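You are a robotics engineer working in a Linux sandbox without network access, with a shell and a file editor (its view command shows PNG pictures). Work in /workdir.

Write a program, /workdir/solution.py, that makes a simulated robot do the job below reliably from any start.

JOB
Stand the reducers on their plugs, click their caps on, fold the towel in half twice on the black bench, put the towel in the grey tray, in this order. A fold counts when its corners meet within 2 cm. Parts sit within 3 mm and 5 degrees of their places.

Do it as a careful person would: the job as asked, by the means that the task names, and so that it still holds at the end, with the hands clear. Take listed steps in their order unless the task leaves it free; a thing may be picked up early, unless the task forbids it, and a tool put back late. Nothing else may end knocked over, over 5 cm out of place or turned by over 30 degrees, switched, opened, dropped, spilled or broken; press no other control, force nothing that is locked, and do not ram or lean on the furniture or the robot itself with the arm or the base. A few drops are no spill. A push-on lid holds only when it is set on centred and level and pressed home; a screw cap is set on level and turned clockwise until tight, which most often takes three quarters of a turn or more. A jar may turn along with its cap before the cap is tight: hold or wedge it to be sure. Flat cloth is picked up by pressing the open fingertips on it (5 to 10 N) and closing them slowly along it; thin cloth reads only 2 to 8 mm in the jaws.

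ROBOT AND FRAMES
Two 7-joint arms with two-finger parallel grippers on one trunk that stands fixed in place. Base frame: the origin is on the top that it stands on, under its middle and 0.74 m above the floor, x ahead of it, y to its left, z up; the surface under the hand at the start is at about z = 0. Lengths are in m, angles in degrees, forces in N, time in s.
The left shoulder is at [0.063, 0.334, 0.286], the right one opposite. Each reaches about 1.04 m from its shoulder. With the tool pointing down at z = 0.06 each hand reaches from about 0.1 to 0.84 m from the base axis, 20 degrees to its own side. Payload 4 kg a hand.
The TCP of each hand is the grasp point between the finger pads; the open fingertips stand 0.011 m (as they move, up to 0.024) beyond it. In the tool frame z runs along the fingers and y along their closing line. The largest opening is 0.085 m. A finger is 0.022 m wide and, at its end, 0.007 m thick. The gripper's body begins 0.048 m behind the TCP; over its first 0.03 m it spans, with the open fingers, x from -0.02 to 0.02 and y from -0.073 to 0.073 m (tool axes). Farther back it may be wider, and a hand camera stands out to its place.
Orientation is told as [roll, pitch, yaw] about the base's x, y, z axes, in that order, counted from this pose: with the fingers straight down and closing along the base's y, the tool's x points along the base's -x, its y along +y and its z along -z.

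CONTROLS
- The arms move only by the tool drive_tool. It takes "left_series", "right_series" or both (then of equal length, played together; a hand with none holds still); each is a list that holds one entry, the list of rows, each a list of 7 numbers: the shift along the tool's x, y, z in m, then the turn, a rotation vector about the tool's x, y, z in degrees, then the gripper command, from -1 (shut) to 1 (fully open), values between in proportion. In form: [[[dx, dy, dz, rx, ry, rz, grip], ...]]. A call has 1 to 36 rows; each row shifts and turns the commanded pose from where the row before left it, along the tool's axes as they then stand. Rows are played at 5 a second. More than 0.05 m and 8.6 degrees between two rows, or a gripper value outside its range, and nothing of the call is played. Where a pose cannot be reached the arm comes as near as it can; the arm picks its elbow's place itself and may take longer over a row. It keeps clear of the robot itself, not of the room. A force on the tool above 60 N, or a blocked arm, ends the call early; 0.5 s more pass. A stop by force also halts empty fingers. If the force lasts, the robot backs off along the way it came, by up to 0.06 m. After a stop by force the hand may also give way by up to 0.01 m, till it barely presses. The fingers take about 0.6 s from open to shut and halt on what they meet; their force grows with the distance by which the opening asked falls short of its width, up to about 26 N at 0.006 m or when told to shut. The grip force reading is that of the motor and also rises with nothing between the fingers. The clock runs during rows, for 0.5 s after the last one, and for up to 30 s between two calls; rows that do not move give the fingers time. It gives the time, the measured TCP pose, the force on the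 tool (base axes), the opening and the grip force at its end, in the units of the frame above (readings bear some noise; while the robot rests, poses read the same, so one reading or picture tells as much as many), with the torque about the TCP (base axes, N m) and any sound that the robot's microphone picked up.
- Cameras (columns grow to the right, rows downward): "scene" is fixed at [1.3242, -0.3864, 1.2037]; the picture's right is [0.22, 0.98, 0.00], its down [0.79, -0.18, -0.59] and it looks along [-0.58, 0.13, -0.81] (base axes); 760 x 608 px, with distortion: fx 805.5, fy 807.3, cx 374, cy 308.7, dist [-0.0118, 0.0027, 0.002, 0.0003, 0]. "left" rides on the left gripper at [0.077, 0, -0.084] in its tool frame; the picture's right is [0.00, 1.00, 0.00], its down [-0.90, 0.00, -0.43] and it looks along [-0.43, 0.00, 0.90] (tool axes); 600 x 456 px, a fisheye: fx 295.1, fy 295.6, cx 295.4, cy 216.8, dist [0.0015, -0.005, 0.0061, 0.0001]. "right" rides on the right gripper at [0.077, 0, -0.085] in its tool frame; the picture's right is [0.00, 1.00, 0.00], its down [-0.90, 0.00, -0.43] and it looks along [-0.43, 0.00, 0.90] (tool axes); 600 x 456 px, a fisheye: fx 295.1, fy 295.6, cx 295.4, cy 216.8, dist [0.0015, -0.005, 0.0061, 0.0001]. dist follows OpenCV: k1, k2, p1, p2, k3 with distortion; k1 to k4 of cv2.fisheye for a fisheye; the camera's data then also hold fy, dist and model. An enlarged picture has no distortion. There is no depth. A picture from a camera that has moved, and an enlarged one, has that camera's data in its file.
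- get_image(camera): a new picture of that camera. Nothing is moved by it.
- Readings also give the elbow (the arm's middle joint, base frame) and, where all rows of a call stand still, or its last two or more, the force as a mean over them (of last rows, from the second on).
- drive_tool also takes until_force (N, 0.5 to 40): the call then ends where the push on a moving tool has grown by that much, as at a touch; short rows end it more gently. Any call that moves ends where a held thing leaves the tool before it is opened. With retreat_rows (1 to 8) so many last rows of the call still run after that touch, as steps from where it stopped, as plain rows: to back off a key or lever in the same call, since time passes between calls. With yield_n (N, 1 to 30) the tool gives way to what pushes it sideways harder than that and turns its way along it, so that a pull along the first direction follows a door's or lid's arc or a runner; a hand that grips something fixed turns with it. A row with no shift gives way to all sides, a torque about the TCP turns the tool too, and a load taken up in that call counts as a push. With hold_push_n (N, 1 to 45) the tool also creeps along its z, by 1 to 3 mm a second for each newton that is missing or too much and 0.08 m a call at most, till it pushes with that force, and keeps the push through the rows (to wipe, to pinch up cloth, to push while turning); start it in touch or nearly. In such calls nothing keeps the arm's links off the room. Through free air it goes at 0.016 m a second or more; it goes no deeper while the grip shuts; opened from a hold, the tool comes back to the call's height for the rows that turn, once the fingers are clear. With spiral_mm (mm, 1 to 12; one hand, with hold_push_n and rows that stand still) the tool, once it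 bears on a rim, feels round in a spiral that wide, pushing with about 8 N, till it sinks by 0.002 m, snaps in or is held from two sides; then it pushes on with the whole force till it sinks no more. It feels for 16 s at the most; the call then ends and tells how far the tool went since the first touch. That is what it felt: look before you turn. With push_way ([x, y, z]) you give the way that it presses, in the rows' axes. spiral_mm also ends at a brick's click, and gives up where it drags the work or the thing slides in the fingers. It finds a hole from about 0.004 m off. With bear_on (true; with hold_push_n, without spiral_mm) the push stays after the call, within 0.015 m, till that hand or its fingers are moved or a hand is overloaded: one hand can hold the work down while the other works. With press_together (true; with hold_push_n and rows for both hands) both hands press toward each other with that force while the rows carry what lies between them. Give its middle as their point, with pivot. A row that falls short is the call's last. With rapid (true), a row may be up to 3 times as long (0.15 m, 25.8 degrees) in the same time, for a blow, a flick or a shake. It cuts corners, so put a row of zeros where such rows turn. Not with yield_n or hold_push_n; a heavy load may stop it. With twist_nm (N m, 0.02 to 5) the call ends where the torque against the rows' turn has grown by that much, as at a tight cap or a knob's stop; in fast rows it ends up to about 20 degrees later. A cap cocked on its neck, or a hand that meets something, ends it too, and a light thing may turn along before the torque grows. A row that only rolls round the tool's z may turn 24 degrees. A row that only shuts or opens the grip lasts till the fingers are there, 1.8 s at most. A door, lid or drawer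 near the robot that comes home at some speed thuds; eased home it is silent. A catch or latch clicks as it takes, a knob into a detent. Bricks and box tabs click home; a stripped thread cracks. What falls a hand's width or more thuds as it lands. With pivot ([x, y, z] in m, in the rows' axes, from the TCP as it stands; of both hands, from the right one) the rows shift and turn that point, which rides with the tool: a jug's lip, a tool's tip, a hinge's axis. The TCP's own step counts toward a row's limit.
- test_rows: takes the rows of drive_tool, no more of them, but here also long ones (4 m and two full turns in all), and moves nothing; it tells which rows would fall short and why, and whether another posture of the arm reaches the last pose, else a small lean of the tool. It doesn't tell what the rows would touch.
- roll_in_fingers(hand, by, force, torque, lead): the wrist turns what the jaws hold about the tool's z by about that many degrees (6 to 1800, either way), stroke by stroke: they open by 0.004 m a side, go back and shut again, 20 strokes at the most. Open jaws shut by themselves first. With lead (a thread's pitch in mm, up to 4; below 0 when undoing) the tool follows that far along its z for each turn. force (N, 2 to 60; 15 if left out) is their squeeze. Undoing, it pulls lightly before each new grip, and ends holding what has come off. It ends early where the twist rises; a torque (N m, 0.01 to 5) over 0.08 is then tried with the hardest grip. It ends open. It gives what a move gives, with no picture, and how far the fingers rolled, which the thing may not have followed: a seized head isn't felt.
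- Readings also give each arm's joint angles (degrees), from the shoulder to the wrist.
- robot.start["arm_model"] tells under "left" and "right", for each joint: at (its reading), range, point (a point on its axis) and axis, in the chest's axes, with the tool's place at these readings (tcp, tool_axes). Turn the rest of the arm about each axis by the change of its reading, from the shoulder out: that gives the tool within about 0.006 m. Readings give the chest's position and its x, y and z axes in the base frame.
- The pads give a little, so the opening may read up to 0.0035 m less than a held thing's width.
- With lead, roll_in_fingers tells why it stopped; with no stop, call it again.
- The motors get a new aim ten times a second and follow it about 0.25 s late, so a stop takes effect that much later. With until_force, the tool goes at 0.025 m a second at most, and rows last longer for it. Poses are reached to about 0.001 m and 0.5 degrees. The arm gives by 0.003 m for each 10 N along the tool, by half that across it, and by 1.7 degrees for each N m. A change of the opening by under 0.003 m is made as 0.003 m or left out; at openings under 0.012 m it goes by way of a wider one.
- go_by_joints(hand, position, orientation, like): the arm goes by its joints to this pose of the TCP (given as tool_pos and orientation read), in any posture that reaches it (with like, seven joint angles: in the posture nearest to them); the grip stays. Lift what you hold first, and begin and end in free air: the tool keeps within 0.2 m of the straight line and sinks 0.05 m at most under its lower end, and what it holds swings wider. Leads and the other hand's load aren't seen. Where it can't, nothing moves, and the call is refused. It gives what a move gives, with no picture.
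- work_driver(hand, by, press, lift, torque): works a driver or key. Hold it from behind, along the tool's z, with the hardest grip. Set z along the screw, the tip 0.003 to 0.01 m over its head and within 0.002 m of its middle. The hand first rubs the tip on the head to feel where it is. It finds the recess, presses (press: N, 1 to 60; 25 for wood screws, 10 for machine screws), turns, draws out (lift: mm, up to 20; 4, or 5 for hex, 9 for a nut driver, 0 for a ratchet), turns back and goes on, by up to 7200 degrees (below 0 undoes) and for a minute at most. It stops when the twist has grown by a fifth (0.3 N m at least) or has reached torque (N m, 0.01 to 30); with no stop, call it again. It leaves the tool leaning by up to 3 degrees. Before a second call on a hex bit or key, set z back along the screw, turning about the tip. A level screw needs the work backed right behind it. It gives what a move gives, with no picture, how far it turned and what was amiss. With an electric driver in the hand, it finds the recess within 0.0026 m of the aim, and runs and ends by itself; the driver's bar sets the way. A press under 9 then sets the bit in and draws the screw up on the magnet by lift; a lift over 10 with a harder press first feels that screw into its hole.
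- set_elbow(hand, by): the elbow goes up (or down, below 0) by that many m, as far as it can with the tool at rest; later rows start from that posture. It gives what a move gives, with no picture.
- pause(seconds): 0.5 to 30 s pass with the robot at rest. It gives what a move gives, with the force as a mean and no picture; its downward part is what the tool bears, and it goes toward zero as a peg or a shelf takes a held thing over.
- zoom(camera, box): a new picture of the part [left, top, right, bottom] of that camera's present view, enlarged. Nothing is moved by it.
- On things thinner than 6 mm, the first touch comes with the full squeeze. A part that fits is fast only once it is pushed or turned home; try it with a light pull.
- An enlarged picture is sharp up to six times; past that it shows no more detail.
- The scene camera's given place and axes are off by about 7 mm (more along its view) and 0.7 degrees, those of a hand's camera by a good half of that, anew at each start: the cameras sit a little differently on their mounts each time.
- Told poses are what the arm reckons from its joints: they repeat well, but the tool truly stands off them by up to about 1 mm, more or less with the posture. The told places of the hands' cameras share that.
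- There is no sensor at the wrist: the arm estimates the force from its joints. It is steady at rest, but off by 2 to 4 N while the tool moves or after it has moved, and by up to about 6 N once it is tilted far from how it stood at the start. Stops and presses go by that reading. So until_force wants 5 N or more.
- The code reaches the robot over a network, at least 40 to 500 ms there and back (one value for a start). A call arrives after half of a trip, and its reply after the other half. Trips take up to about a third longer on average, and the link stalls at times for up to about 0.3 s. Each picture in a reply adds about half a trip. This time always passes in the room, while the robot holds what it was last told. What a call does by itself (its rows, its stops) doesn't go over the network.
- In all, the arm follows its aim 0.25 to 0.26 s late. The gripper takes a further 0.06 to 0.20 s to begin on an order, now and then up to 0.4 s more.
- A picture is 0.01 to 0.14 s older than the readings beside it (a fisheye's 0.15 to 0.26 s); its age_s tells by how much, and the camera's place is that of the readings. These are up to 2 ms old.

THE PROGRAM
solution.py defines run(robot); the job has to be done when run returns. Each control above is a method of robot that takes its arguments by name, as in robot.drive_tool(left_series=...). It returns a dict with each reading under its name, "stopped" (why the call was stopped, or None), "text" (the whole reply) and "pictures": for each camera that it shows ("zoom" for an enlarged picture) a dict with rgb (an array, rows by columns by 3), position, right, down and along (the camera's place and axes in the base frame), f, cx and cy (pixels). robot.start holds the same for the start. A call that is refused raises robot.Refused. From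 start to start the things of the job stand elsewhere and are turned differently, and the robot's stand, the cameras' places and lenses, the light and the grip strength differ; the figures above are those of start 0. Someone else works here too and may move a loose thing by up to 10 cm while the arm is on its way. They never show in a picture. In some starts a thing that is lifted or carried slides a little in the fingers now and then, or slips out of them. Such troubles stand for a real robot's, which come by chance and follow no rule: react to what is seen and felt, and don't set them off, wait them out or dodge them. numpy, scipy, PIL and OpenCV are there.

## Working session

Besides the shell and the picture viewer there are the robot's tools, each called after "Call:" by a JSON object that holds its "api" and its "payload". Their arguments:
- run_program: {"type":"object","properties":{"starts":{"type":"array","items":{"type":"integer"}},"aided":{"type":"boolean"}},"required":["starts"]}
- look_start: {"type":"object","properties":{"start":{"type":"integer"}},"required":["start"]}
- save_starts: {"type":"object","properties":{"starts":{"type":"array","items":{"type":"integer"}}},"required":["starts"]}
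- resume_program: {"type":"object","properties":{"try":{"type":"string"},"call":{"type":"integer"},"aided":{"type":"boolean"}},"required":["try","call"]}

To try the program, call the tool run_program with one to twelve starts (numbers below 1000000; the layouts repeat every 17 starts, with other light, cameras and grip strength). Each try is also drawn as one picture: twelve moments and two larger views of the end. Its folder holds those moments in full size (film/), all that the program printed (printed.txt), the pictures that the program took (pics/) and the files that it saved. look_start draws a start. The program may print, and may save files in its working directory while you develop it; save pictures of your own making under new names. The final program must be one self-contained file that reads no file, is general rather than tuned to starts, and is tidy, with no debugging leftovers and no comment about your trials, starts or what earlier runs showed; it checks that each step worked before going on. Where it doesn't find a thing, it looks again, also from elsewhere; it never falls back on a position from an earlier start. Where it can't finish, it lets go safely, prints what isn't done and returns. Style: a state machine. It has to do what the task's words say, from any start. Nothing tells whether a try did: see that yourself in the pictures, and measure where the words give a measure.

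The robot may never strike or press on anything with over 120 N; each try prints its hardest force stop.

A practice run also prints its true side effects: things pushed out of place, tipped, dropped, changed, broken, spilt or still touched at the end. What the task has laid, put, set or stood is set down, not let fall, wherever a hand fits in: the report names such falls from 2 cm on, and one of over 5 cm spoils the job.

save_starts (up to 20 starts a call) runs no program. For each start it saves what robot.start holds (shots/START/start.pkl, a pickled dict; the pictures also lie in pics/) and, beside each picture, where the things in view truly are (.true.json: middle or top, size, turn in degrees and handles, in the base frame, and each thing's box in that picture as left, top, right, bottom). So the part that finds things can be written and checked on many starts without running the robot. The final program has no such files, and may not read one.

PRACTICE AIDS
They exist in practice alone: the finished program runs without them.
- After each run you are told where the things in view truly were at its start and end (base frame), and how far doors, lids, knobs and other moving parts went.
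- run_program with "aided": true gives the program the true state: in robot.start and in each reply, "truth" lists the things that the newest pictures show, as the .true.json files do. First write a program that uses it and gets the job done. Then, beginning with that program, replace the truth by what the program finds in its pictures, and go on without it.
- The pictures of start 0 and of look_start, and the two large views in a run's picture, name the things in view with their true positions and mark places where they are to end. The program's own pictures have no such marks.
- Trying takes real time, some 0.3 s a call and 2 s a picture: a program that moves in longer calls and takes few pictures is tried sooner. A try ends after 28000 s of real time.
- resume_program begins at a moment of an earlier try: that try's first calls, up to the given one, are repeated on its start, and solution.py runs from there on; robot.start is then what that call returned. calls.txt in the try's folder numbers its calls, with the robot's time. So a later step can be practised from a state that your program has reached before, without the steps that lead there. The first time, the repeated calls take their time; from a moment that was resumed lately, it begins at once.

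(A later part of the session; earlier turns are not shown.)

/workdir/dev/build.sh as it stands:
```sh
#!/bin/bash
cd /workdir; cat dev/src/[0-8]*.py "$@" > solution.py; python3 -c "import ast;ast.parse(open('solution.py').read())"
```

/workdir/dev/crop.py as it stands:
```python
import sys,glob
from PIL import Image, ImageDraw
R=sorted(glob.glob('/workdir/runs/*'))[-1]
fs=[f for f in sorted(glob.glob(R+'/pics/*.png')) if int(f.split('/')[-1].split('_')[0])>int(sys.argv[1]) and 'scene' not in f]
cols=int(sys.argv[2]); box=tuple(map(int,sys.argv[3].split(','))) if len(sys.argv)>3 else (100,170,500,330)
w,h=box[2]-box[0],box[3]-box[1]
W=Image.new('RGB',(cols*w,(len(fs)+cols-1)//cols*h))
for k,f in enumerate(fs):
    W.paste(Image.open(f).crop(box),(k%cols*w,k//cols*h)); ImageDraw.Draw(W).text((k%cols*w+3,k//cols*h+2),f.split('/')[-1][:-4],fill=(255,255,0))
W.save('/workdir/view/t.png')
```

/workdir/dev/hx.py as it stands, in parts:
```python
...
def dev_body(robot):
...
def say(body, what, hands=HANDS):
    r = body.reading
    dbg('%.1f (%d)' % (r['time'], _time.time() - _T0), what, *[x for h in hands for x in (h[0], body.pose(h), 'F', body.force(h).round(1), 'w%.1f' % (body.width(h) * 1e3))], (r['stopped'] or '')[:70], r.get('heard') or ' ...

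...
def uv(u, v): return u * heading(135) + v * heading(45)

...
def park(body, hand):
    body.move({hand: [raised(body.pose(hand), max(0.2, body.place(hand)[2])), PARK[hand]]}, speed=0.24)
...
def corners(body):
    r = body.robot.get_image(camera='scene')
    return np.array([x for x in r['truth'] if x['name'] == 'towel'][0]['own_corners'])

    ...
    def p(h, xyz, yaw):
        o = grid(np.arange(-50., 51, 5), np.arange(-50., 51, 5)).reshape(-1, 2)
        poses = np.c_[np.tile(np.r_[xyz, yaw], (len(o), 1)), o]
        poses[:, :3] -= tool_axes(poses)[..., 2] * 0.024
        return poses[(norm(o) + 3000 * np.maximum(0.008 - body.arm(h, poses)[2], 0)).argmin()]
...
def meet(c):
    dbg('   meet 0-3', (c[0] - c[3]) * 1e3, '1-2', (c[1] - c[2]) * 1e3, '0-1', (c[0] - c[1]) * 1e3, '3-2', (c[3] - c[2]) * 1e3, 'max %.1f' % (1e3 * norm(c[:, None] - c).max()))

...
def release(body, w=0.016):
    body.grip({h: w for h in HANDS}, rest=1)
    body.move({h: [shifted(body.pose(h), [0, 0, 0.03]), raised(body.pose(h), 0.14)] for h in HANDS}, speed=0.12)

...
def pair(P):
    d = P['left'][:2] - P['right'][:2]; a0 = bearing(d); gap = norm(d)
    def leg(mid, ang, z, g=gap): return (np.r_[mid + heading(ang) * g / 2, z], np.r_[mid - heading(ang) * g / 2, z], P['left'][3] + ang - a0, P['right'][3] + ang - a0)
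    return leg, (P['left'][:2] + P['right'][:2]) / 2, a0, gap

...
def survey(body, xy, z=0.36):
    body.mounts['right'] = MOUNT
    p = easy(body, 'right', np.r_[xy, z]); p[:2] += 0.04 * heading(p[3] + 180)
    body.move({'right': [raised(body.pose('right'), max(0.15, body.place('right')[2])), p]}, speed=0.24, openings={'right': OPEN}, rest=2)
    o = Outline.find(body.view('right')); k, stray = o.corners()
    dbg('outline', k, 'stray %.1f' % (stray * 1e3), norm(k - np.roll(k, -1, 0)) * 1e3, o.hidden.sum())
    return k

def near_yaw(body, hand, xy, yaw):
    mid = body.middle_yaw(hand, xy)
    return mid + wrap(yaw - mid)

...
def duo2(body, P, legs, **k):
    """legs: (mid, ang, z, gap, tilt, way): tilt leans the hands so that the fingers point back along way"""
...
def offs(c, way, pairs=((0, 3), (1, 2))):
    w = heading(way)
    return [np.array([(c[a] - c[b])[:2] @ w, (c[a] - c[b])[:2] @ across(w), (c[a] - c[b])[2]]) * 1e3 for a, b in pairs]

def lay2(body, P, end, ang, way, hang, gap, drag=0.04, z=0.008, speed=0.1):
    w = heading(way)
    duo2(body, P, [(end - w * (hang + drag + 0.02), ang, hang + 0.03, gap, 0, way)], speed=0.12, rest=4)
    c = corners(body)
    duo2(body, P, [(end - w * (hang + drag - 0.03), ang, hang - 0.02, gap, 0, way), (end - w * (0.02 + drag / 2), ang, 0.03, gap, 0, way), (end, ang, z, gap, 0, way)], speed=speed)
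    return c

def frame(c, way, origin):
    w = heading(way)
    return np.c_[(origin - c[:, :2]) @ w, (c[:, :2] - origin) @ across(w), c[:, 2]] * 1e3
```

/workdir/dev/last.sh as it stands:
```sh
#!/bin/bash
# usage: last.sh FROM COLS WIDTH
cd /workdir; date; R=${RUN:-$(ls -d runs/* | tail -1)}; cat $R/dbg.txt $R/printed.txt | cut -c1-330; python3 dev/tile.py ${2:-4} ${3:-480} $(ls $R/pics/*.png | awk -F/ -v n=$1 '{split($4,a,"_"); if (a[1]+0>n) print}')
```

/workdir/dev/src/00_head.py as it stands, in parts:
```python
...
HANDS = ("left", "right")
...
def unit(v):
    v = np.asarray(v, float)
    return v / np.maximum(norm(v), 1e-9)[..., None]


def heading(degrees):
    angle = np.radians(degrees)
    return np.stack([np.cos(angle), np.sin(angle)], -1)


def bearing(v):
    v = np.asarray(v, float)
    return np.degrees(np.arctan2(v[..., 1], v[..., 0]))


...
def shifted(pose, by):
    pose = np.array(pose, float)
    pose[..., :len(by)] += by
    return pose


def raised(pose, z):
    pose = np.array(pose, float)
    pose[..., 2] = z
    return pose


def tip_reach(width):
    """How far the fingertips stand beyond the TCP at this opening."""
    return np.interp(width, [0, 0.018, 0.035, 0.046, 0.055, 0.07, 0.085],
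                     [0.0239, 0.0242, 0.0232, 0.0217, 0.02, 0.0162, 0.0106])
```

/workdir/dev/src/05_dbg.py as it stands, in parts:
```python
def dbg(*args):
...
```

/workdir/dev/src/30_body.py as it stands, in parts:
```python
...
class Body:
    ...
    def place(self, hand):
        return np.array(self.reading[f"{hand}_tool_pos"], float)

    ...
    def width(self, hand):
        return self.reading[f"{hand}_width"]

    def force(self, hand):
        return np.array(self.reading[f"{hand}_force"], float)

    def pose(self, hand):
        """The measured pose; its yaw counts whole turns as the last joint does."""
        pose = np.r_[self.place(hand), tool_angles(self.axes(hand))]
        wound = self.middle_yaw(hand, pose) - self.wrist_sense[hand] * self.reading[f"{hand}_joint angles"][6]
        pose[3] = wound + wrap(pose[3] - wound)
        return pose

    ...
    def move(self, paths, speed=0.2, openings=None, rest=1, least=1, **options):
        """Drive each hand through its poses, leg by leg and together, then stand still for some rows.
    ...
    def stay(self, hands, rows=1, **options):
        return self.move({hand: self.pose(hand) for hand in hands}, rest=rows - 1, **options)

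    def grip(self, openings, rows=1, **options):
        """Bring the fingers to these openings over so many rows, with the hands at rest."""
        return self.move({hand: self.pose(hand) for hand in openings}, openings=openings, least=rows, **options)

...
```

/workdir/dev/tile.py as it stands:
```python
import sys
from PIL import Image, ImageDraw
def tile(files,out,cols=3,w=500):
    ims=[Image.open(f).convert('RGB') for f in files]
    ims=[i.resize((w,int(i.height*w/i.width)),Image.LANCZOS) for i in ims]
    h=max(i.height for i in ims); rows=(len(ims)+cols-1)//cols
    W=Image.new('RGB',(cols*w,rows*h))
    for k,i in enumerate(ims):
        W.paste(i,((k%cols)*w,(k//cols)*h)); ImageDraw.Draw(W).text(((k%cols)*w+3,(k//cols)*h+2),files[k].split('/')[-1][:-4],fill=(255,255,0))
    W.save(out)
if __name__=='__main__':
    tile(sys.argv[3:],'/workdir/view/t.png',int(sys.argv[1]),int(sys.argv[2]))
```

Call:
{"api": "resume_program", "payload": {"try": "018_start1", "call": 390, "aided": true}}

```text
start 1: the program ran to its end; ended at 650 s after 31 calls; force stops 0; side effects: none; picture: runs/032_start1/film.png
truly, at the start (base frame, m): large reducer middle [0.919, -0.383, 0.023], turned 167.0 degrees; large reducer middle [0.763, -0.408, 0.023], turned -86.0 degrees; large reducer middle [0.711, -0.279, 0.023], turned 152.0 degrees; small reducer middle [0.845, -0.304, 0.02], turned -171.0 degrees; small reducer middle [0.821, -0.53, 0.02], turned 50.0 degrees; small reducer middle [0.766, -0.215, 0.02], turned -1.0 degrees; red dust cap middle [0.618, -0.243, 0.006], turned 142.0 degrees; red dust cap middle [0.638, -0.123, 0.006], turned -48.0 degrees; red dust cap middle [0.502, -0.314, 0.006], turned -46.0 degrees; yellow dust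 cap middle [0.463, -0.251, 0.006], turned -55.0 degrees; yellow dust cap middle [0.492, -0.057, 0.006], turned 88.0 degrees; yellow dust cap middle [0.571, -0.158, 0.006], turned 57.0 degrees; towel middle [0.381, -0.154, 0.027], its own corners [[0.456, -0.217, 0.001], [0.369, -0.261, 0.001], [0.374, -0.218, 0.033], [0.412, -0.032, 0.001]], 22% lying open; black bench top [0.376, -0.26, 0.0], turned 135.0 degrees; towel tray top [0.229, 0.1, 0.004], turned 139.0 degrees; fittings leaflet middle [0.471, -0.613, 0.133], turned 149.0 degrees
truly, at the end (base frame, m): large reducer middle [0.682, -0.521, 0.035], turned 127.0 degrees; large reducer middle [0.629, -0.467, 0.035], turned -85.0 degrees; large reducer middle [0.576, -0.414, 0.035], turned 139.0 degrees; small reducer middle [0.68, -0.416, 0.032], turned -173.0 degrees; small reducer middle [0.733, -0.469, 0.032], turned 76.0 degrees; small reducer middle [0.626, -0.363, 0.032], turned 2.0 degrees; red dust cap middle [0.629, -0.467, 0.054], turned 147.0 degrees; red dust cap middle [0.682, -0.521, 0.054], turned -58.0 degrees; red dust cap middle [0.576, -0.414, 0.054], turned -14.0 degrees; yellow dust cap middle [0.626, -0.363, 0.049], turned -54.0 degrees; yellow dust cap middle [0.733, -0.469, 0.049], turned 90.0 degrees; yellow dust cap middle [0.68, -0.417, 0.05], turned 70.0 degrees; towel middle [0.427, -0.104, 0.003], its own corners [[0.583, -0.086, 0.003], [0.318, -0.015, 0.003], [0.327, 0.025, 0.001], [0.593, -0.053, 0.009]], 54% lying open; black bench top [0.376, -0.26, 0.0], turned 135.0 degrees; towel tray top [0.229, 0.1, 0.004], turned 139.0 degrees; grey tray middle [0.229, 0.1, 0.013], turned 139.0 degrees
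```

```bash
cd /workdir; ./dev/last.sh 446 >/tmp/o; cat /tmp/o; python3 dev/crop.py 446 4 130,110,470,340; tail -25 $(ls -d runs/* | tail -1)/calls.txt | cut -c1-100
```

```text
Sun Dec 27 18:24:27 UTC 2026
628.1 (20) shut l [0.494 0.066 0.026 134.6 0.100 -0.100] F [-0.900 -0.800 3.4] w2.7 r [0.679 -0.121 0.026 134.7 -0.100 -0.000] F [-0.500 1.0 4.4] w3.2  
   moved [[-17.7 2.1 0.000] [-16.3 -0.707 0.000] [14.1 1.4 0.000] [14.1 2.8 0.000]]
633.5 (33) duo l [0.334 0.010 0.386 159.9 -0.200 0.100] F [-1.5 0.800 -0.600] w2.7 r [0.579 -0.078 0.386 159.9 0.000 -0.200] F [-0.200 1.2 0.400] w3.2  
hang [[245.5 144.8 346.0] [239.8 -145.8 345.0] [224.9 -145.7 18.0] [240.3 139.2 23.0]]
638.3 (43) duo l [0.247 -0.228 0.167 159.9 0.000 -0.200] F [0.300 -0.400 -0.800] w2.7 r [0.495 -0.318 0.165 160.3 -0.100 0.200] F [-1.2 2.1 0.500] w3.2  
half [[-8.7 147.9 125.0] [-12.7 -146.5 126.0] [222.6 -149.1 1.0] [221.6 137.5 10.0]]
641.2 (51) duo l [0.289 -0.111 0.065 160.3 -0.000 0.100] F [-0.500 0.000 0.900] w2.7 r [0.537 -0.201 0.064 159.9 0.400 -0.200] F [-1.0 0.000 2.1] w3.2  
back [[112.4 147.4 23.0] [108.5 -147.0 23.0] [222.6 -149.1 1.0] [221.6 137.5 10.0]]
644.4 (61) duo l [0.314 -0.026 0.028 159.8 -0.000 0.100] F [-1.6 0.800 2.0] w2.7 r [0.560 -0.116 0.029 160.3 -0.300 0.100] F [-1.5 1.4 0.800] w2.7  
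down [[211.9 140.0 2.0] [194.1 -139.8 2.0] [248.1 -143.5 1.0] [268.3 134.3 9.0]]
open [[233.3 137.5 3.0] [210.0 -137.1 3.0] [250.7 -142.3 1.0] [269.3 134.0 9.0]]
free [[233.9 136.2 3.0] [210.0 -137.1 3.0] [250.7 -142.3 1.0] [268.3 134.3 9.0]]
397 622.5 s drive_tool
398 628.1 s drive_tool
399 628.2 s get_image
400 628.4 s get_image
401 628.5 s get_image
402 633.5 s drive_tool
403 633.6 s get_image
404 638.3 s drive_tool
405 638.3 s get_image
406 641.2 s drive_tool
407 641.3 s get_image
408 641.4 s get_image
409 641.5 s get_image
410 644.4 s drive_tool
411 644.5 s get_image
412 644.6 s get_image
413 644.7 s get_image
414 647.2 s drive_tool
415 647.2 s get_image
416 647.4 s get_image
417 647.5 s get_image
418 649.3 s drive_tool
419 649.4 s get_image
420 649.5 s get_image
421 649.7 s get_image
```

View /workdir/view/t.png

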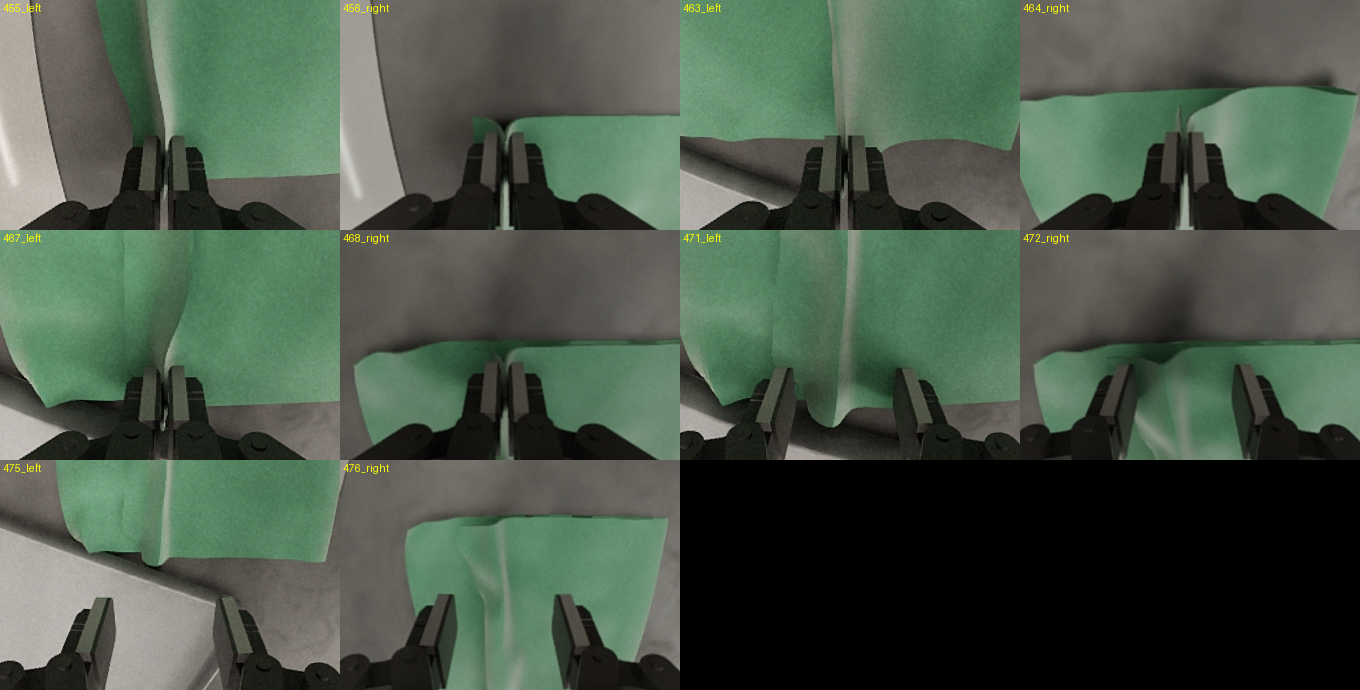

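```bash
cd /workdir; python3 - <<'E'
from PIL import Image
fs=['486_left','487_right','493_left','494_right','498_left','499_right']
W=Image.new('RGB',(1440,1350))
for k,f in enumerate(fs):
    W.paste(Image.open('runs/026_start1/pics/'+f+'.png').crop((100,70,500,320)).resize((720,450),Image.BICUBIC),(k%2*720,k//2*450))
W.save('view/t.png')
E
```

```text
(no output)
```

View /workdir/view/t.png

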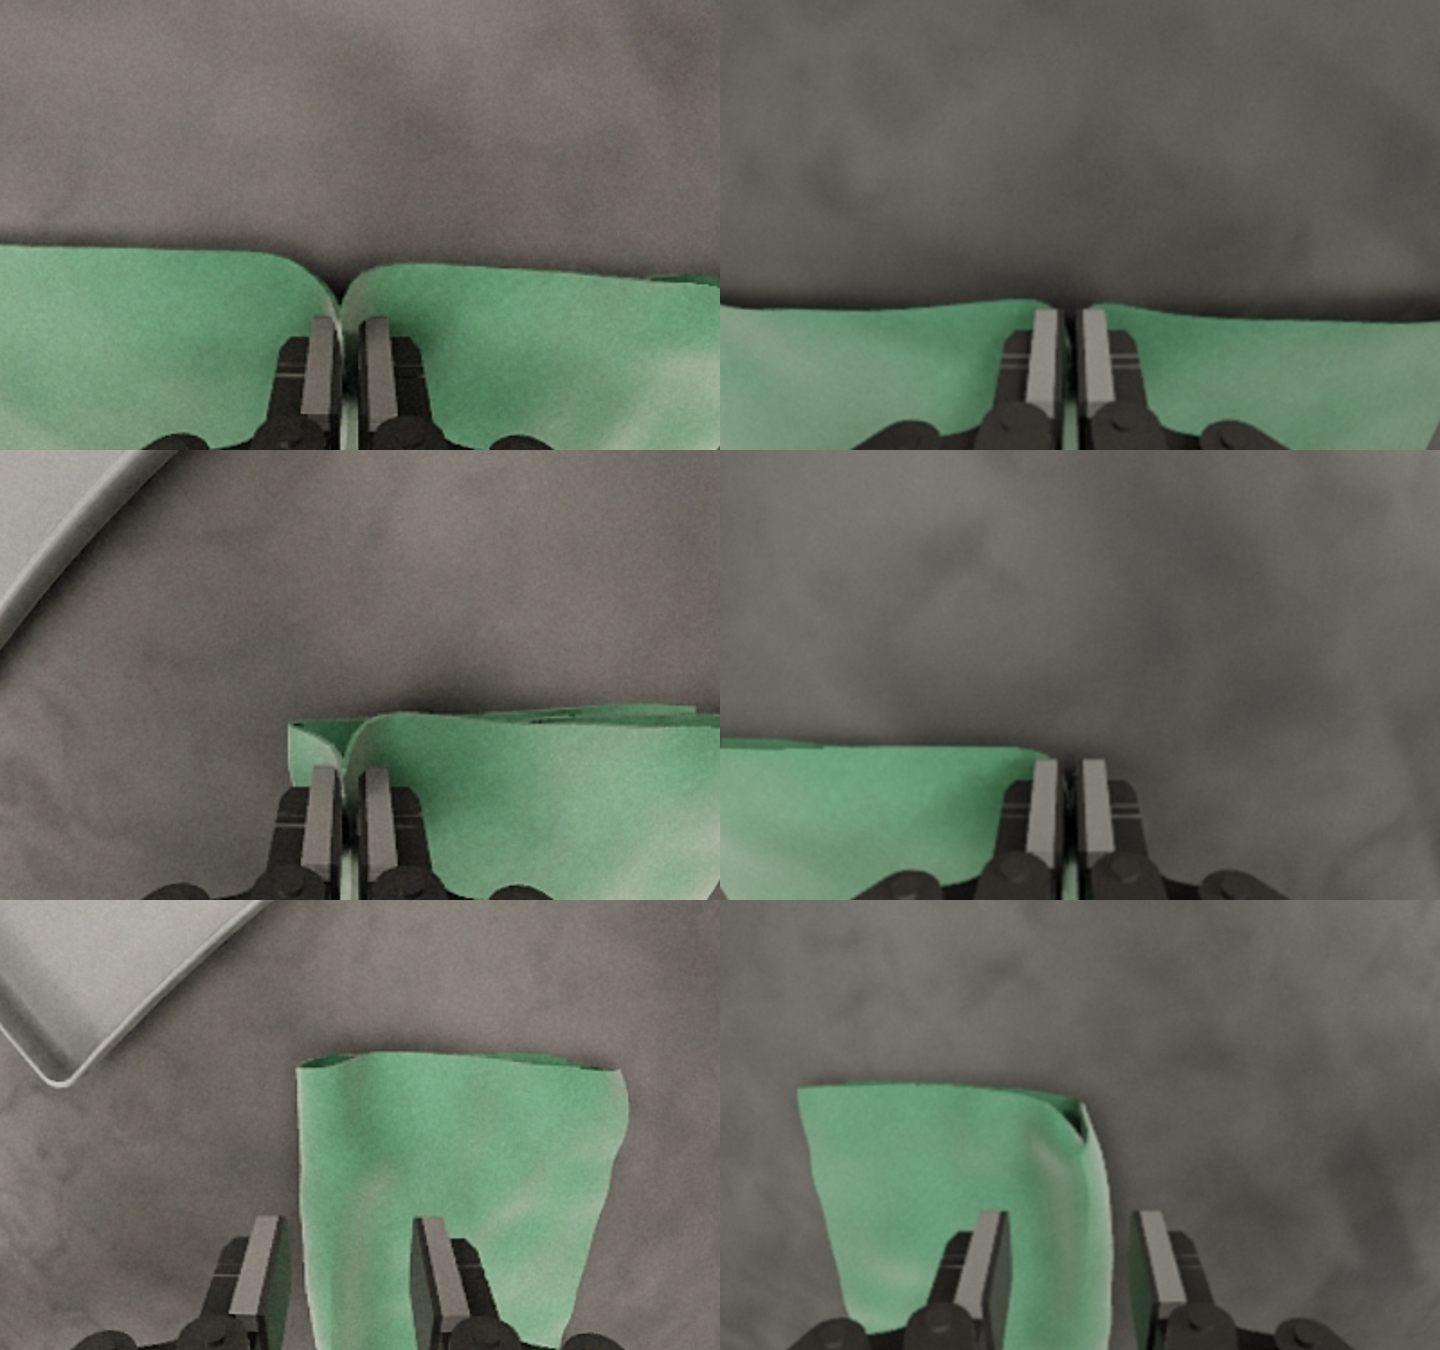

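```bash
cd /workdir; cat >> dev/hx.py <<'E'

def zs(body): return ['%.1f' % (1e3 * body.place(h)[2]) for h in HANDS], [body.force(h)[2] for h in HANDS], [body.width(h) * 1e3 for h in HANDS]
def pics(body): body.robot.get_image(camera='left'); body.robot.get_image(camera='right')

def pinch6(body, W, way, opening=0.044, force=6, over=0.12, rows=5, part=0.013, clear=0.003):
    c0 = corners(body)
    P = {h: np.r_[w[0], tip_reach(opening) + 0.001, w[1], 0, 0] for h, w in W.items()}
    body.move({h: [raised(body.pose(h), max(over, body.place(h)[2])), raised(P[h], over), raised(P[h], 0.04)] for h in P}, openings={h: opening for h in P}, rest=1)
    body.move(P, speed=0.06, rest=1)
    body.stay(list(P), 4, hold_push_n=force); dbg('pressed', *zs(body))
    body.grip({h: part for h in P}, rows=rows, hold_push_n=force, rest=0); dbg('part', *zs(body), (frame(corners(body), way, 0) - frame(c0, way, 0))[:, :2])
    body.move({h: shifted(body.pose(h), [0, 0, 0.0035 + clear]) for h in P}, rest=0); dbg('risen', *zs(body))
    body.grip({h: 0.0 for h in P}, rest=0); dbg('shut', *zs(body), (frame(corners(body), way, 0) - frame(c0, way, 0))[:, :2])
    return {h: body.pose(h) for h in P}
E
cat > dev/e20.py <<'E'

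def run(robot):
    body = dev_body(robot)
    k = np.array([[0.712, -0.111], [0.508, 0.099], [0.226, -0.174], [0.428, -0.387]])
    side = unit(k[1] - k[0]); a = bearing(side)
    d = 0.0037
    W = {'left': ((k[1] + k[2]) / 2 + d * heading(45) - 0.011 * side, a), 'right': ((k[0] + k[3]) / 2 + d * heading(45) + 0.011 * side, a)}
    P = pinch6(body, W, 225, over=0.2); pics(body)
    leg, mid, a0, gap = pair(P)
    duo2(body, P, [(mid, a0, 0.21, gap, 0, 0)], speed=0.12, rest=2); pics(body)
    end = uv(-0.44, 0.1)
    c = lay2(body, P, end, 160, 250, 0.178, gap + 0.002)
    dbg('hang', offs(c, 250), 'laid', offs(corners(body), 250)); pics(body)
    release(body, 0.03)
    dbg('free', offs(corners(body), 250)); pics(body)
    park(body, 'left'); survey(body, uv(-0.41, 0.18))
E
./dev/build.sh dev/hx.py dev/e20.py
```

```text
(no output)
```

Call:
{"api": "resume_program", "payload": {"try": "018_start1", "call": 390, "aided": true}}

```text
start 1: the program ran to its end; ended at 646 s after 28 calls; force stops 0; side effects: none; picture: runs/033_start1/film.png
truly, at the start (base frame, m): large reducer middle [0.919, -0.383, 0.023], turned 167.0 degrees; large reducer middle [0.763, -0.408, 0.023], turned -86.0 degrees; large reducer middle [0.711, -0.279, 0.023], turned 152.0 degrees; small reducer middle [0.845, -0.304, 0.02], turned -171.0 degrees; small reducer middle [0.821, -0.53, 0.02], turned 50.0 degrees; small reducer middle [0.766, -0.215, 0.02], turned -1.0 degrees; red dust cap middle [0.618, -0.243, 0.006], turned 142.0 degrees; red dust cap middle [0.638, -0.123, 0.006], turned -48.0 degrees; red dust cap middle [0.502, -0.314, 0.006], turned -46.0 degrees; yellow dust cap middle [0.463, -0.251, 0.006], turned -55.0 degrees; yellow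 dust cap middle [0.492, -0.057, 0.006], turned 88.0 degrees; yellow dust cap middle [0.571, -0.158, 0.006], turned 57.0 degrees; towel middle [0.381, -0.154, 0.027], its own corners [[0.456, -0.217, 0.001], [0.369, -0.261, 0.001], [0.374, -0.218, 0.033], [0.412, -0.032, 0.001]], 22% lying open; black bench top [0.376, -0.26, 0.0], turned 135.0 degrees; towel tray top [0.229, 0.1, 0.004], turned 139.0 degrees; fittings leaflet middle [0.471, -0.613, 0.133], turned 149.0 degrees
truly, at the end (base frame, m): large reducer middle [0.682, -0.521, 0.035], turned 127.0 degrees; large reducer middle [0.629, -0.467, 0.035], turned -85.0 degrees; large reducer middle [0.576, -0.414, 0.035], turned 139.0 degrees; small reducer middle [0.68, -0.416, 0.032], turned -173.0 degrees; small reducer middle [0.733, -0.469, 0.032], turned 76.0 degrees; small reducer middle [0.626, -0.363, 0.032], turned 2.0 degrees; red dust cap middle [0.629, -0.467, 0.054], turned 147.0 degrees; red dust cap middle [0.682, -0.521, 0.054], turned -58.0 degrees; red dust cap middle [0.576, -0.414, 0.054], turned -14.0 degrees; yellow dust cap middle [0.626, -0.363, 0.049], turned -54.0 degrees; yellow dust cap middle [0.733, -0.469, 0.049], turned 90.0 degrees; yellow dust cap middle [0.68, -0.417, 0.05], turned 70.0 degrees; towel middle [0.41, -0.161, 0.003], its own corners [[0.579, -0.12, 0.001], [0.303, -0.021, 0.001], [0.3, -0.028, 0.001], [0.572, -0.132, 0.008]], 51% lying open; black bench top [0.376, -0.26, 0.0], turned 135.0 degrees; towel tray top [0.229, 0.1, 0.004], turned 139.0 degrees; grey tray middle [0.229, 0.1, 0.013], turned 139.0 degrees
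```

```bash
cd /workdir; ./dev/last.sh 446 >/tmp/o; cat /tmp/o; python3 dev/crop.py 446 4 130,90,470,320; tail -2 $(ls -d runs/* | tail -1)/calls.txt | cut -c1-100
```

```text
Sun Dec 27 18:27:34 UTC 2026
pressed [23.4 23.6] [6.0 4.2] [44.5 44.7]
part [25.7 25.9] [6.0 4.8] [10.0 10.5] [[-15.6 2.8] [-15.6 0.000] [13.4 0.707] [14.1 2.8]]
risen [29.3 30.2] [0.000 1.6] [12.7 13.2]
shut [29.3 30.2] [0.000 1.6] [2.5 2.5] [[-16.3 2.1] [-14.8 0.707] [16.3 -0.707] [14.8 2.1]]
hang [[1.8 3.8 -12.0] [-13.3 1.5 1.0]] laid [[-14.6 2.1 -7.0] [-7.6 0.425 0.000]]
free [[-13.7 2.5 -7.0] [-7.6 0.425 0.000]]
outline [[0.234 -0.208] [0.515 -0.307] [0.580 -0.120] [0.303 -0.019]] stray 3.7 [297.6 197.4 294.9 201.2] 0
417 646.2 s drive_tool
418 646.3 s get_image
```

View /workdir/view/t.png

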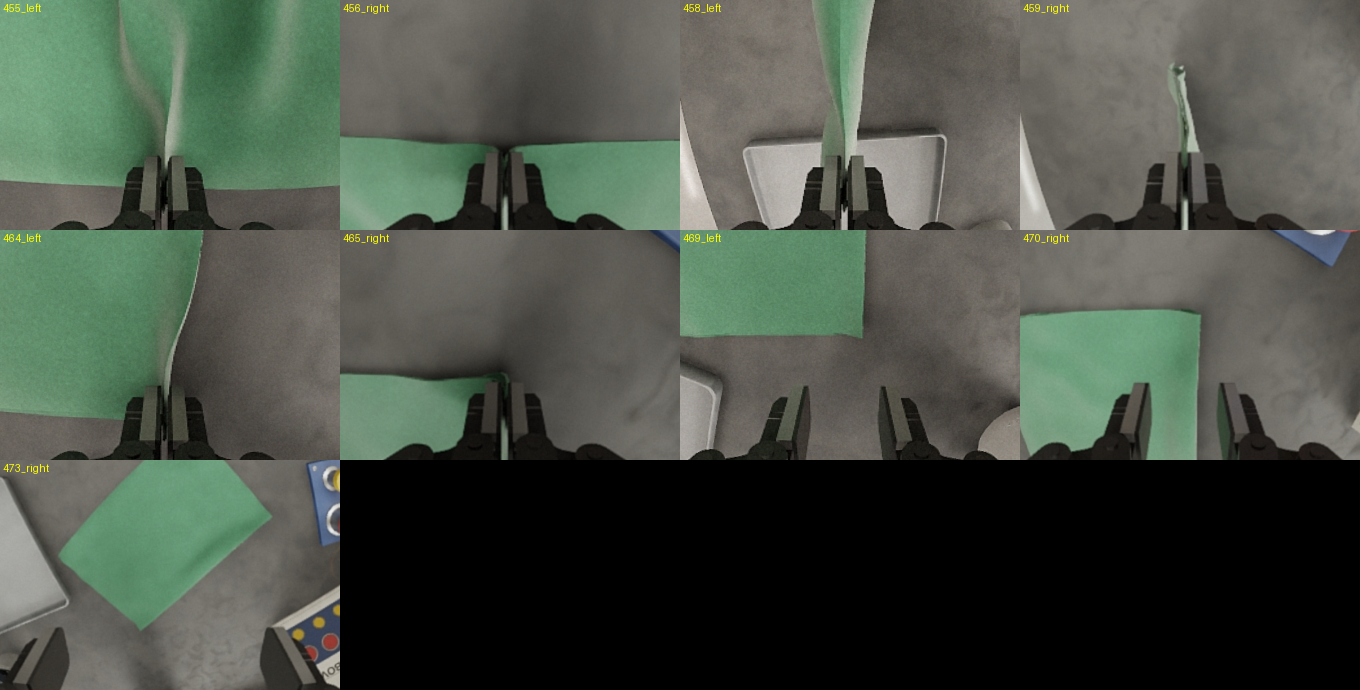

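```bash
cd /workdir; cat > dev/e21.py <<'E'

def run(robot):
    body = dev_body(robot)
    k = np.array([[0.234, -0.208], [0.515, -0.307], [0.580, -0.120], [0.303, -0.019]])
    m = [(k[0] + k[1]) / 2, (k[2] + k[3]) / 2]
    m.sort(key=lambda p: -p[1])
    side = unit(m[0] - m[1]); a = bearing(side)
    W = {'left': (m[0] - 0.012 * side, near_yaw(body, 'left', m[0], a + 180)), 'right': (m[1] + 0.012 * side, near_yaw(body, 'right', m[1], a))}
    P = pinch6(body, W, a + 90, over=0.2); pics(body)
    leg, mid, a0, gap = pair(P)
    duo2(body, P, [(mid, a0, 0.17, gap, 0, 0)], speed=0.12, rest=2); pics(body)
    dbg('hang', frame(corners(body), a0 + 90, mid))
    ang = 100; end = np.array([0.38, -0.14])
    c = lay2(body, P, end, ang, ang + 90, 0.132, gap + 0.002)
    dbg('hang', frame(c, ang + 90, end), 'laid', frame(corners(body), ang + 90, end)); pics(body)
    release(body, 0.03)
    dbg('free', frame(corners(body), ang + 90, end)); meet(corners(body)); pics(body)
    park(body, 'left'); survey(body, np.array([0.43, -0.14]), 0.25)
E
./dev/build.sh dev/hx.py dev/e21.py
```

```text
(no output)
```

Call:
{"api": "resume_program", "payload": {"try": "033_start1", "call": 418, "aided": true}}

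```text
start 1: the program ran to its end; ended at 686 s after 30 calls; force stops 0; side effects: none; picture: runs/034_start1/film.png
truly, at the start (base frame, m): large reducer middle [0.919, -0.383, 0.023], turned 167.0 degrees; large reducer middle [0.763, -0.408, 0.023], turned -86.0 degrees; large reducer middle [0.711, -0.279, 0.023], turned 152.0 degrees; small reducer middle [0.845, -0.304, 0.02], turned -171.0 degrees; small reducer middle [0.821, -0.53, 0.02], turned 50.0 degrees; small reducer middle [0.766, -0.215, 0.02], turned -1.0 degrees; red dust cap middle [0.618, -0.243, 0.006], turned 142.0 degrees; red dust cap middle [0.638, -0.123, 0.006], turned -48.0 degrees; red dust cap middle [0.502, -0.314, 0.006], turned -46.0 degrees; yellow dust cap middle [0.463, -0.251, 0.006], turned -55.0 degrees; yellow dust cap middle [0.492, -0.057, 0.006], turned 88.0 degrees; yellow dust cap middle [0.571, -0.158, 0.006], turned 57.0 degrees; towel middle [0.381, -0.154, 0.027], its own corners [[0.456, -0.217, 0.001], [0.369, -0.261, 0.001], [0.374, -0.218, 0.033], [0.412, -0.032, 0.001]], 22% lying open; black bench top [0.376, -0.26, 0.0], turned 135.0 degrees; towel tray top [0.229, 0.1, 0.004], turned 139.0 degrees; fittings leaflet middle [0.471, -0.613, 0.133], turned 149.0 degrees
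truly, at the end (base frame, m): large reducer middle [0.682, -0.521, 0.035], turned 127.0 degrees; large reducer middle [0.629, -0.467, 0.035], turned -85.0 degrees; large reducer middle [0.576, -0.414, 0.035], turned 139.0 degrees; small reducer middle [0.68, -0.416, 0.032], turned -173.0 degrees; small reducer middle [0.733, -0.469, 0.032], turned 76.0 degrees; small reducer middle [0.626, -0.363, 0.032], turned 2.0 degrees; red dust cap middle [0.629, -0.467, 0.054], turned 147.0 degrees; red dust cap middle [0.682, -0.521, 0.054], turned -58.0 degrees; red dust cap middle [0.576, -0.414, 0.054], turned -14.0 degrees; yellow dust cap middle [0.626, -0.363, 0.049], turned -54.0 degrees; yellow dust cap middle [0.733, -0.469, 0.049], turned 90.0 degrees; yellow dust cap middle [0.68, -0.417, 0.05], turned 70.0 degrees; towel middle [0.432, -0.124, 0.005], its own corners [[0.488, -0.02, 0.004], [0.46, -0.017, 0.002], [0.483, -0.022, 0.002], [0.485, -0.036, 0.012]], 27% lying open; black bench top [0.376, -0.26, 0.0], turned 135.0 degrees; towel tray top [0.229, 0.1, 0.004], turned 139.0 degrees; grey tray middle [0.229, 0.1, 0.013], turned 139.0 degrees
```

```bash
cd /workdir; ./dev/last.sh 474 >/tmp/o; cat /tmp/o; python3 dev/crop.py 474 4 130,90,470,320; tail -2 $(ls -d runs/* | tail -1)/calls.txt | cut -c1-100
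```

```text
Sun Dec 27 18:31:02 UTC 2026
pressed [24.2 23.8] [7.3 5.6] [44.7 44.7]
part [26.7 25.9] [6.8 6.1] [10.5 11.2] [[-17.8 -2.2] [20.5 -2.0] [20.8 -4.2] [-16.5 -1.6]]
risen [29.2 30.8] [-1.3 0.400] [9.5 10.7]
shut [29.8 30.9] [-1.2 1.9] [3.5 3.5] [[-19.3 -0.551] [18.6 -1.3] [18.9 -3.6] [-19.0 0.391]]
hang [[13.0 -99.8 43.0] [-8.5 -100.7 48.0] [0.797 -95.5 38.0] [8.7 -82.4 42.0]]
hang [[206.6 -100.7 36.0] [183.1 -99.7 38.0] [197.3 -94.2 31.0] [204.3 -81.8 35.0]] laid [[126.8 -97.5 5.0] [101.0 -106.1 2.0] [121.8 -97.3 2.0] [120.3 -83.4 12.0]]
free [[127.2 -99.4 4.0] [100.1 -107.2 2.0] [121.9 -98.3 2.0] [121.5 -84.2 12.0]]
   meet 0-3 [3.0 16.0 -8.0] 1-2 [-23.0 5.0 0.000] 0-1 [28.0 -3.0 2.0] 3-2 [2.0 -14.0 10.0] max 33.0
outline [[0.524 -0.213] [0.485 -0.012] [0.333 -0.040] [0.370 -0.239]] stray 6.6 [204.2 154.4 201.9 156.1] 0
447 686.3 s drive_tool
448 686.4 s get_image
```

View /workdir/view/t.png

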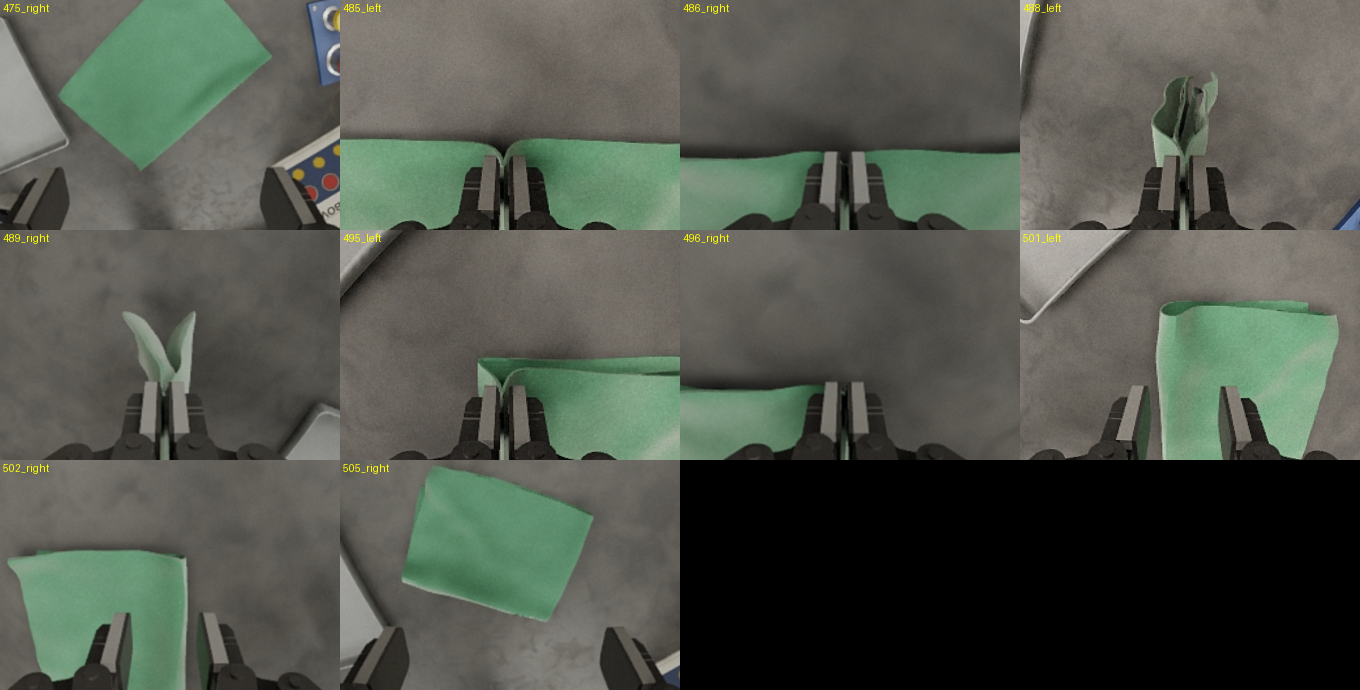

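```bash
cd /workdir; sed -n '425,436p' runs/034_start1/calls.txt; cat > dev/e22.py <<'E'

def run(robot):
    body = dev_body(robot)
    P = {h: body.pose(h) for h in HANDS}
    leg, mid, a0, gap = pair(P)
    ang = 100; end = np.array([0.42, -0.14]); way = 190; w = heading(way); H = 0.132
    def show(n): dbg(n, frame(corners(body), way, end)[[0, 3, 2, 1]].T.round())
    def go(legs, g, **k): return duo2(body, P, [(end - w * s, ang, z, gap + g, t, way) for s, z, t in legs], **k)
    for name, g, t, prof in [('tension', 0.007, 0, 'std'), ('tilt45', 0.003, 45, 'std'), ('sweep', 0.003, 0, 'sweep'), ('tilt45 sweep', 0.003, 45, 'sweep'), ('slack', -0.01, 0, 'std')]:
        go([(0.19, H + 0.03, t)], g, speed=0.12, rest=3); show(name + ' hang'); pics(body)
        if prof == 'std': go([(0.14, H - 0.02, t), (0.04, 0.03, t), (0, 0.008, t)], g, speed=0.1)
        else: go([(0.17, H - 0.015, t), (0.09, H - 0.035, t), (0.03, 0.04, t), (0, 0.008, t)], g, speed=0.1)
        show('   laid'); say(body, ''); body.robot.get_image(camera='left')
        go([(0.12, H, t)], g, speed=0.15, rest=0)
E
./dev/build.sh dev/hx.py dev/e22.py
```

```text
425 657.3 s drive_tool
426 662.9 s drive_tool
427 663.0 s get_image
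428 663.1 s get_image
429 663.2 s get_image
430 665.7 s drive_tool
431 665.7 s get_image
432 665.9 s get_image
433 666.0 s get_image
434 669.2 s drive_tool
435 669.3 s get_image
436 673.5 s drive_tool
```

Call:
{"api": "resume_program", "payload": {"try": "034_start1", "call": 434, "aided": true}}

```text
start 1: the program ran to its end; ended at 711 s after 40 calls; force stops 0; side effects: glass cloth is still touched; picture: runs/035_start1/film.png
truly, at the start (base frame, m): large reducer middle [0.919, -0.383, 0.023], turned 167.0 degrees; large reducer middle [0.763, -0.408, 0.023], turned -86.0 degrees; large reducer middle [0.711, -0.279, 0.023], turned 152.0 degrees; small reducer middle [0.845, -0.304, 0.02], turned -171.0 degrees; small reducer middle [0.821, -0.53, 0.02], turned 50.0 degrees; small reducer middle [0.766, -0.215, 0.02], turned -1.0 degrees; red dust cap middle [0.618, -0.243, 0.006], turned 142.0 degrees; red dust cap middle [0.638, -0.123, 0.006], turned -48.0 degrees; red dust cap middle [0.502, -0.314, 0.006], turned -46.0 degrees; yellow dust cap middle [0.463, -0.251, 0.006], turned -55.0 degrees; yellow dust cap middle [0.492, -0.057, 0.006], turned 88.0 degrees; yellow dust cap middle [0.571, -0.158, 0.006], turned 57.0 degrees; towel middle [0.381, -0.154, 0.027], its own corners [[0.456, -0.217, 0.001], [0.369, -0.261, 0.001], [0.374, -0.218, 0.033], [0.412, -0.032, 0.001]], 22% lying open; black bench top [0.376, -0.26, 0.0], turned 135.0 degrees; towel tray top [0.229, 0.1, 0.004], turned 139.0 degrees; fittings leaflet middle [0.471, -0.613, 0.133], turned 149.0 degrees
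truly, at the end (base frame, m): large reducer middle [0.682, -0.521, 0.035], turned 127.0 degrees; large reducer middle [0.629, -0.467, 0.035], turned -85.0 degrees; large reducer middle [0.576, -0.414, 0.035], turned 139.0 degrees; small reducer middle [0.68, -0.416, 0.032], turned -173.0 degrees; small reducer middle [0.733, -0.469, 0.032], turned 76.0 degrees; small reducer middle [0.626, -0.363, 0.032], turned 2.0 degrees; red dust cap middle [0.629, -0.467, 0.054], turned 147.0 degrees; red dust cap middle [0.682, -0.521, 0.054], turned -58.0 degrees; red dust cap middle [0.576, -0.414, 0.054], turned -14.0 degrees; yellow dust cap middle [0.626, -0.363, 0.049], turned -54.0 degrees; yellow dust cap middle [0.733, -0.469, 0.049], turned 90.0 degrees; yellow dust cap middle [0.68, -0.417, 0.05], turned 70.0 degrees; towel middle [0.538, -0.118, 0.064], its own corners [[0.544, -0.015, 0.007], [0.518, -0.024, 0.006], [0.539, -0.025, 0.001], [0.551, -0.04, 0.009]], 10% lying open; black bench top [0.376, -0.26, 0.0], turned 135.0 degrees; towel tray top [0.229, 0.1, 0.004], turned 139.0 degrees; grey tray middle [0.229, 0.1, 0.013], turned 139.0 degrees
```

```bash
cd /workdir; ./dev/last.sh 491 >/tmp/o; cat /tmp/o; python3 dev/crop.py 491 6 190,90,410,290; tail -2 $(ls -d runs/* | tail -1)/calls.txt | cut -c1-100
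```

```text
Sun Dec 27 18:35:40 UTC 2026
tension hang [[208.0 205.0 198.0 183.0] [-100.0 -82.0 -95.0 -100.0] [37.0 35.0 32.0 38.0]]
   laid [[128.0 125.0 121.0 99.0] [-100.0 -86.0 -106.0 -113.0] [6.0 12.0 3.0 3.0]]
675.3 (62)  l [0.405 -0.048 0.035 279.5 -0.400 -0.200] F [1.5 -6.5 -0.100] w3.5 r [0.438 -0.233 0.033 99.8 -0.100 0.500] F [0.800 6.4 5.1] w2.7  
tilt45 hang [[215.0 220.0 221.0 202.0] [-92.0 -70.0 -97.0 -98.0] [45.0 39.0 33.0 39.0]]
   laid [[179.0 184.0 176.0 144.0] [-93.0 -70.0 -97.0 -104.0] [1.0 10.0 2.0 3.0]]
683.5 (92)  l [0.469 -0.039 0.081 279.2 0.222 -45.1] F [-1.2 -0.200 2.0] w3.2 r [0.507 -0.217 0.087 99.9 -0.111 45.0] F [1.1 0.700 0.800] w2.5  
sweep hang [[204.0 202.0 191.0 174.0] [-99.0 -73.0 -98.0 -106.0] [35.0 31.0 28.0 46.0]]
   laid [[125.0 116.0 118.0 93.0] [-100.0 -76.0 -108.0 -116.0] [1.0 10.0 4.0 3.0]]
692.3 (123)  l [0.405 -0.052 0.033 279.3 0.000 0.100] F [2.6 -1.1 2.9] w3.2 r [0.437 -0.229 0.033 99.6 -0.000 0.200] F [-0.100 0.700 6.0] w2.7  
tilt45 sweep hang [[201.0 214.0 197.0 196.0] [-90.0 -66.0 -96.0 -102.0] [44.0 35.0 27.0 35.0]]
   laid [[167.0 165.0 160.0 148.0] [-91.0 -66.0 -97.0 -103.0] [1.0 13.0 5.0 4.0]]
699.9 (151)  l [0.465 -0.040 0.103 279.4 0.222 -45.0] F [-1.9 0.300 2.4] w2.7 r [0.501 -0.217 0.107 99.6 -0.000 45.2] F [-1.1 3.2 1.2] w2.5  
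slack hang [[199.0 201.0 194.0 190.0] [-96.0 -65.0 -90.0 -99.0] [34.0 22.0 19.0 38.0]]
   laid [[119.0 127.0 124.0 98.0] [-101.0 -75.0 -95.0 -105.0] [1.0 11.0 3.0 3.0]]
708.6 (179)  l [0.405 -0.058 0.034 279.4 0.100 0.200] F [0.600 -2.2 2.7] w2.7 r [0.435 -0.222 0.034 99.8 0.000 0.200] F [0.200 2.2 5.0] w2.5  
473 708.9 s get_image
474 710.7 s drive_tool
```

View /workdir/view/t.png

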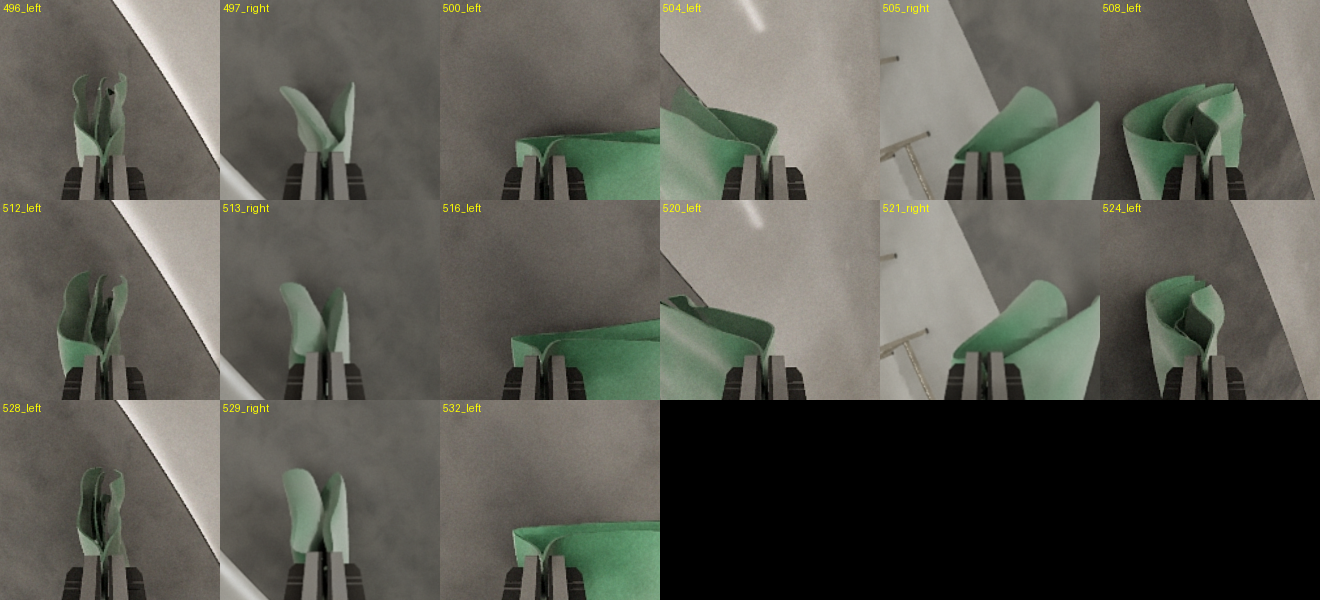

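```bash
cd /workdir; sed -i 's/m\[0\] - 0.012 \* side/m[0] - 0.004 * side/' dev/e21.py; sed -i 's/    park(body.*//' dev/e21.py; ./dev/build.sh dev/hx.py dev/e21.py
```

```text
(no output)
```

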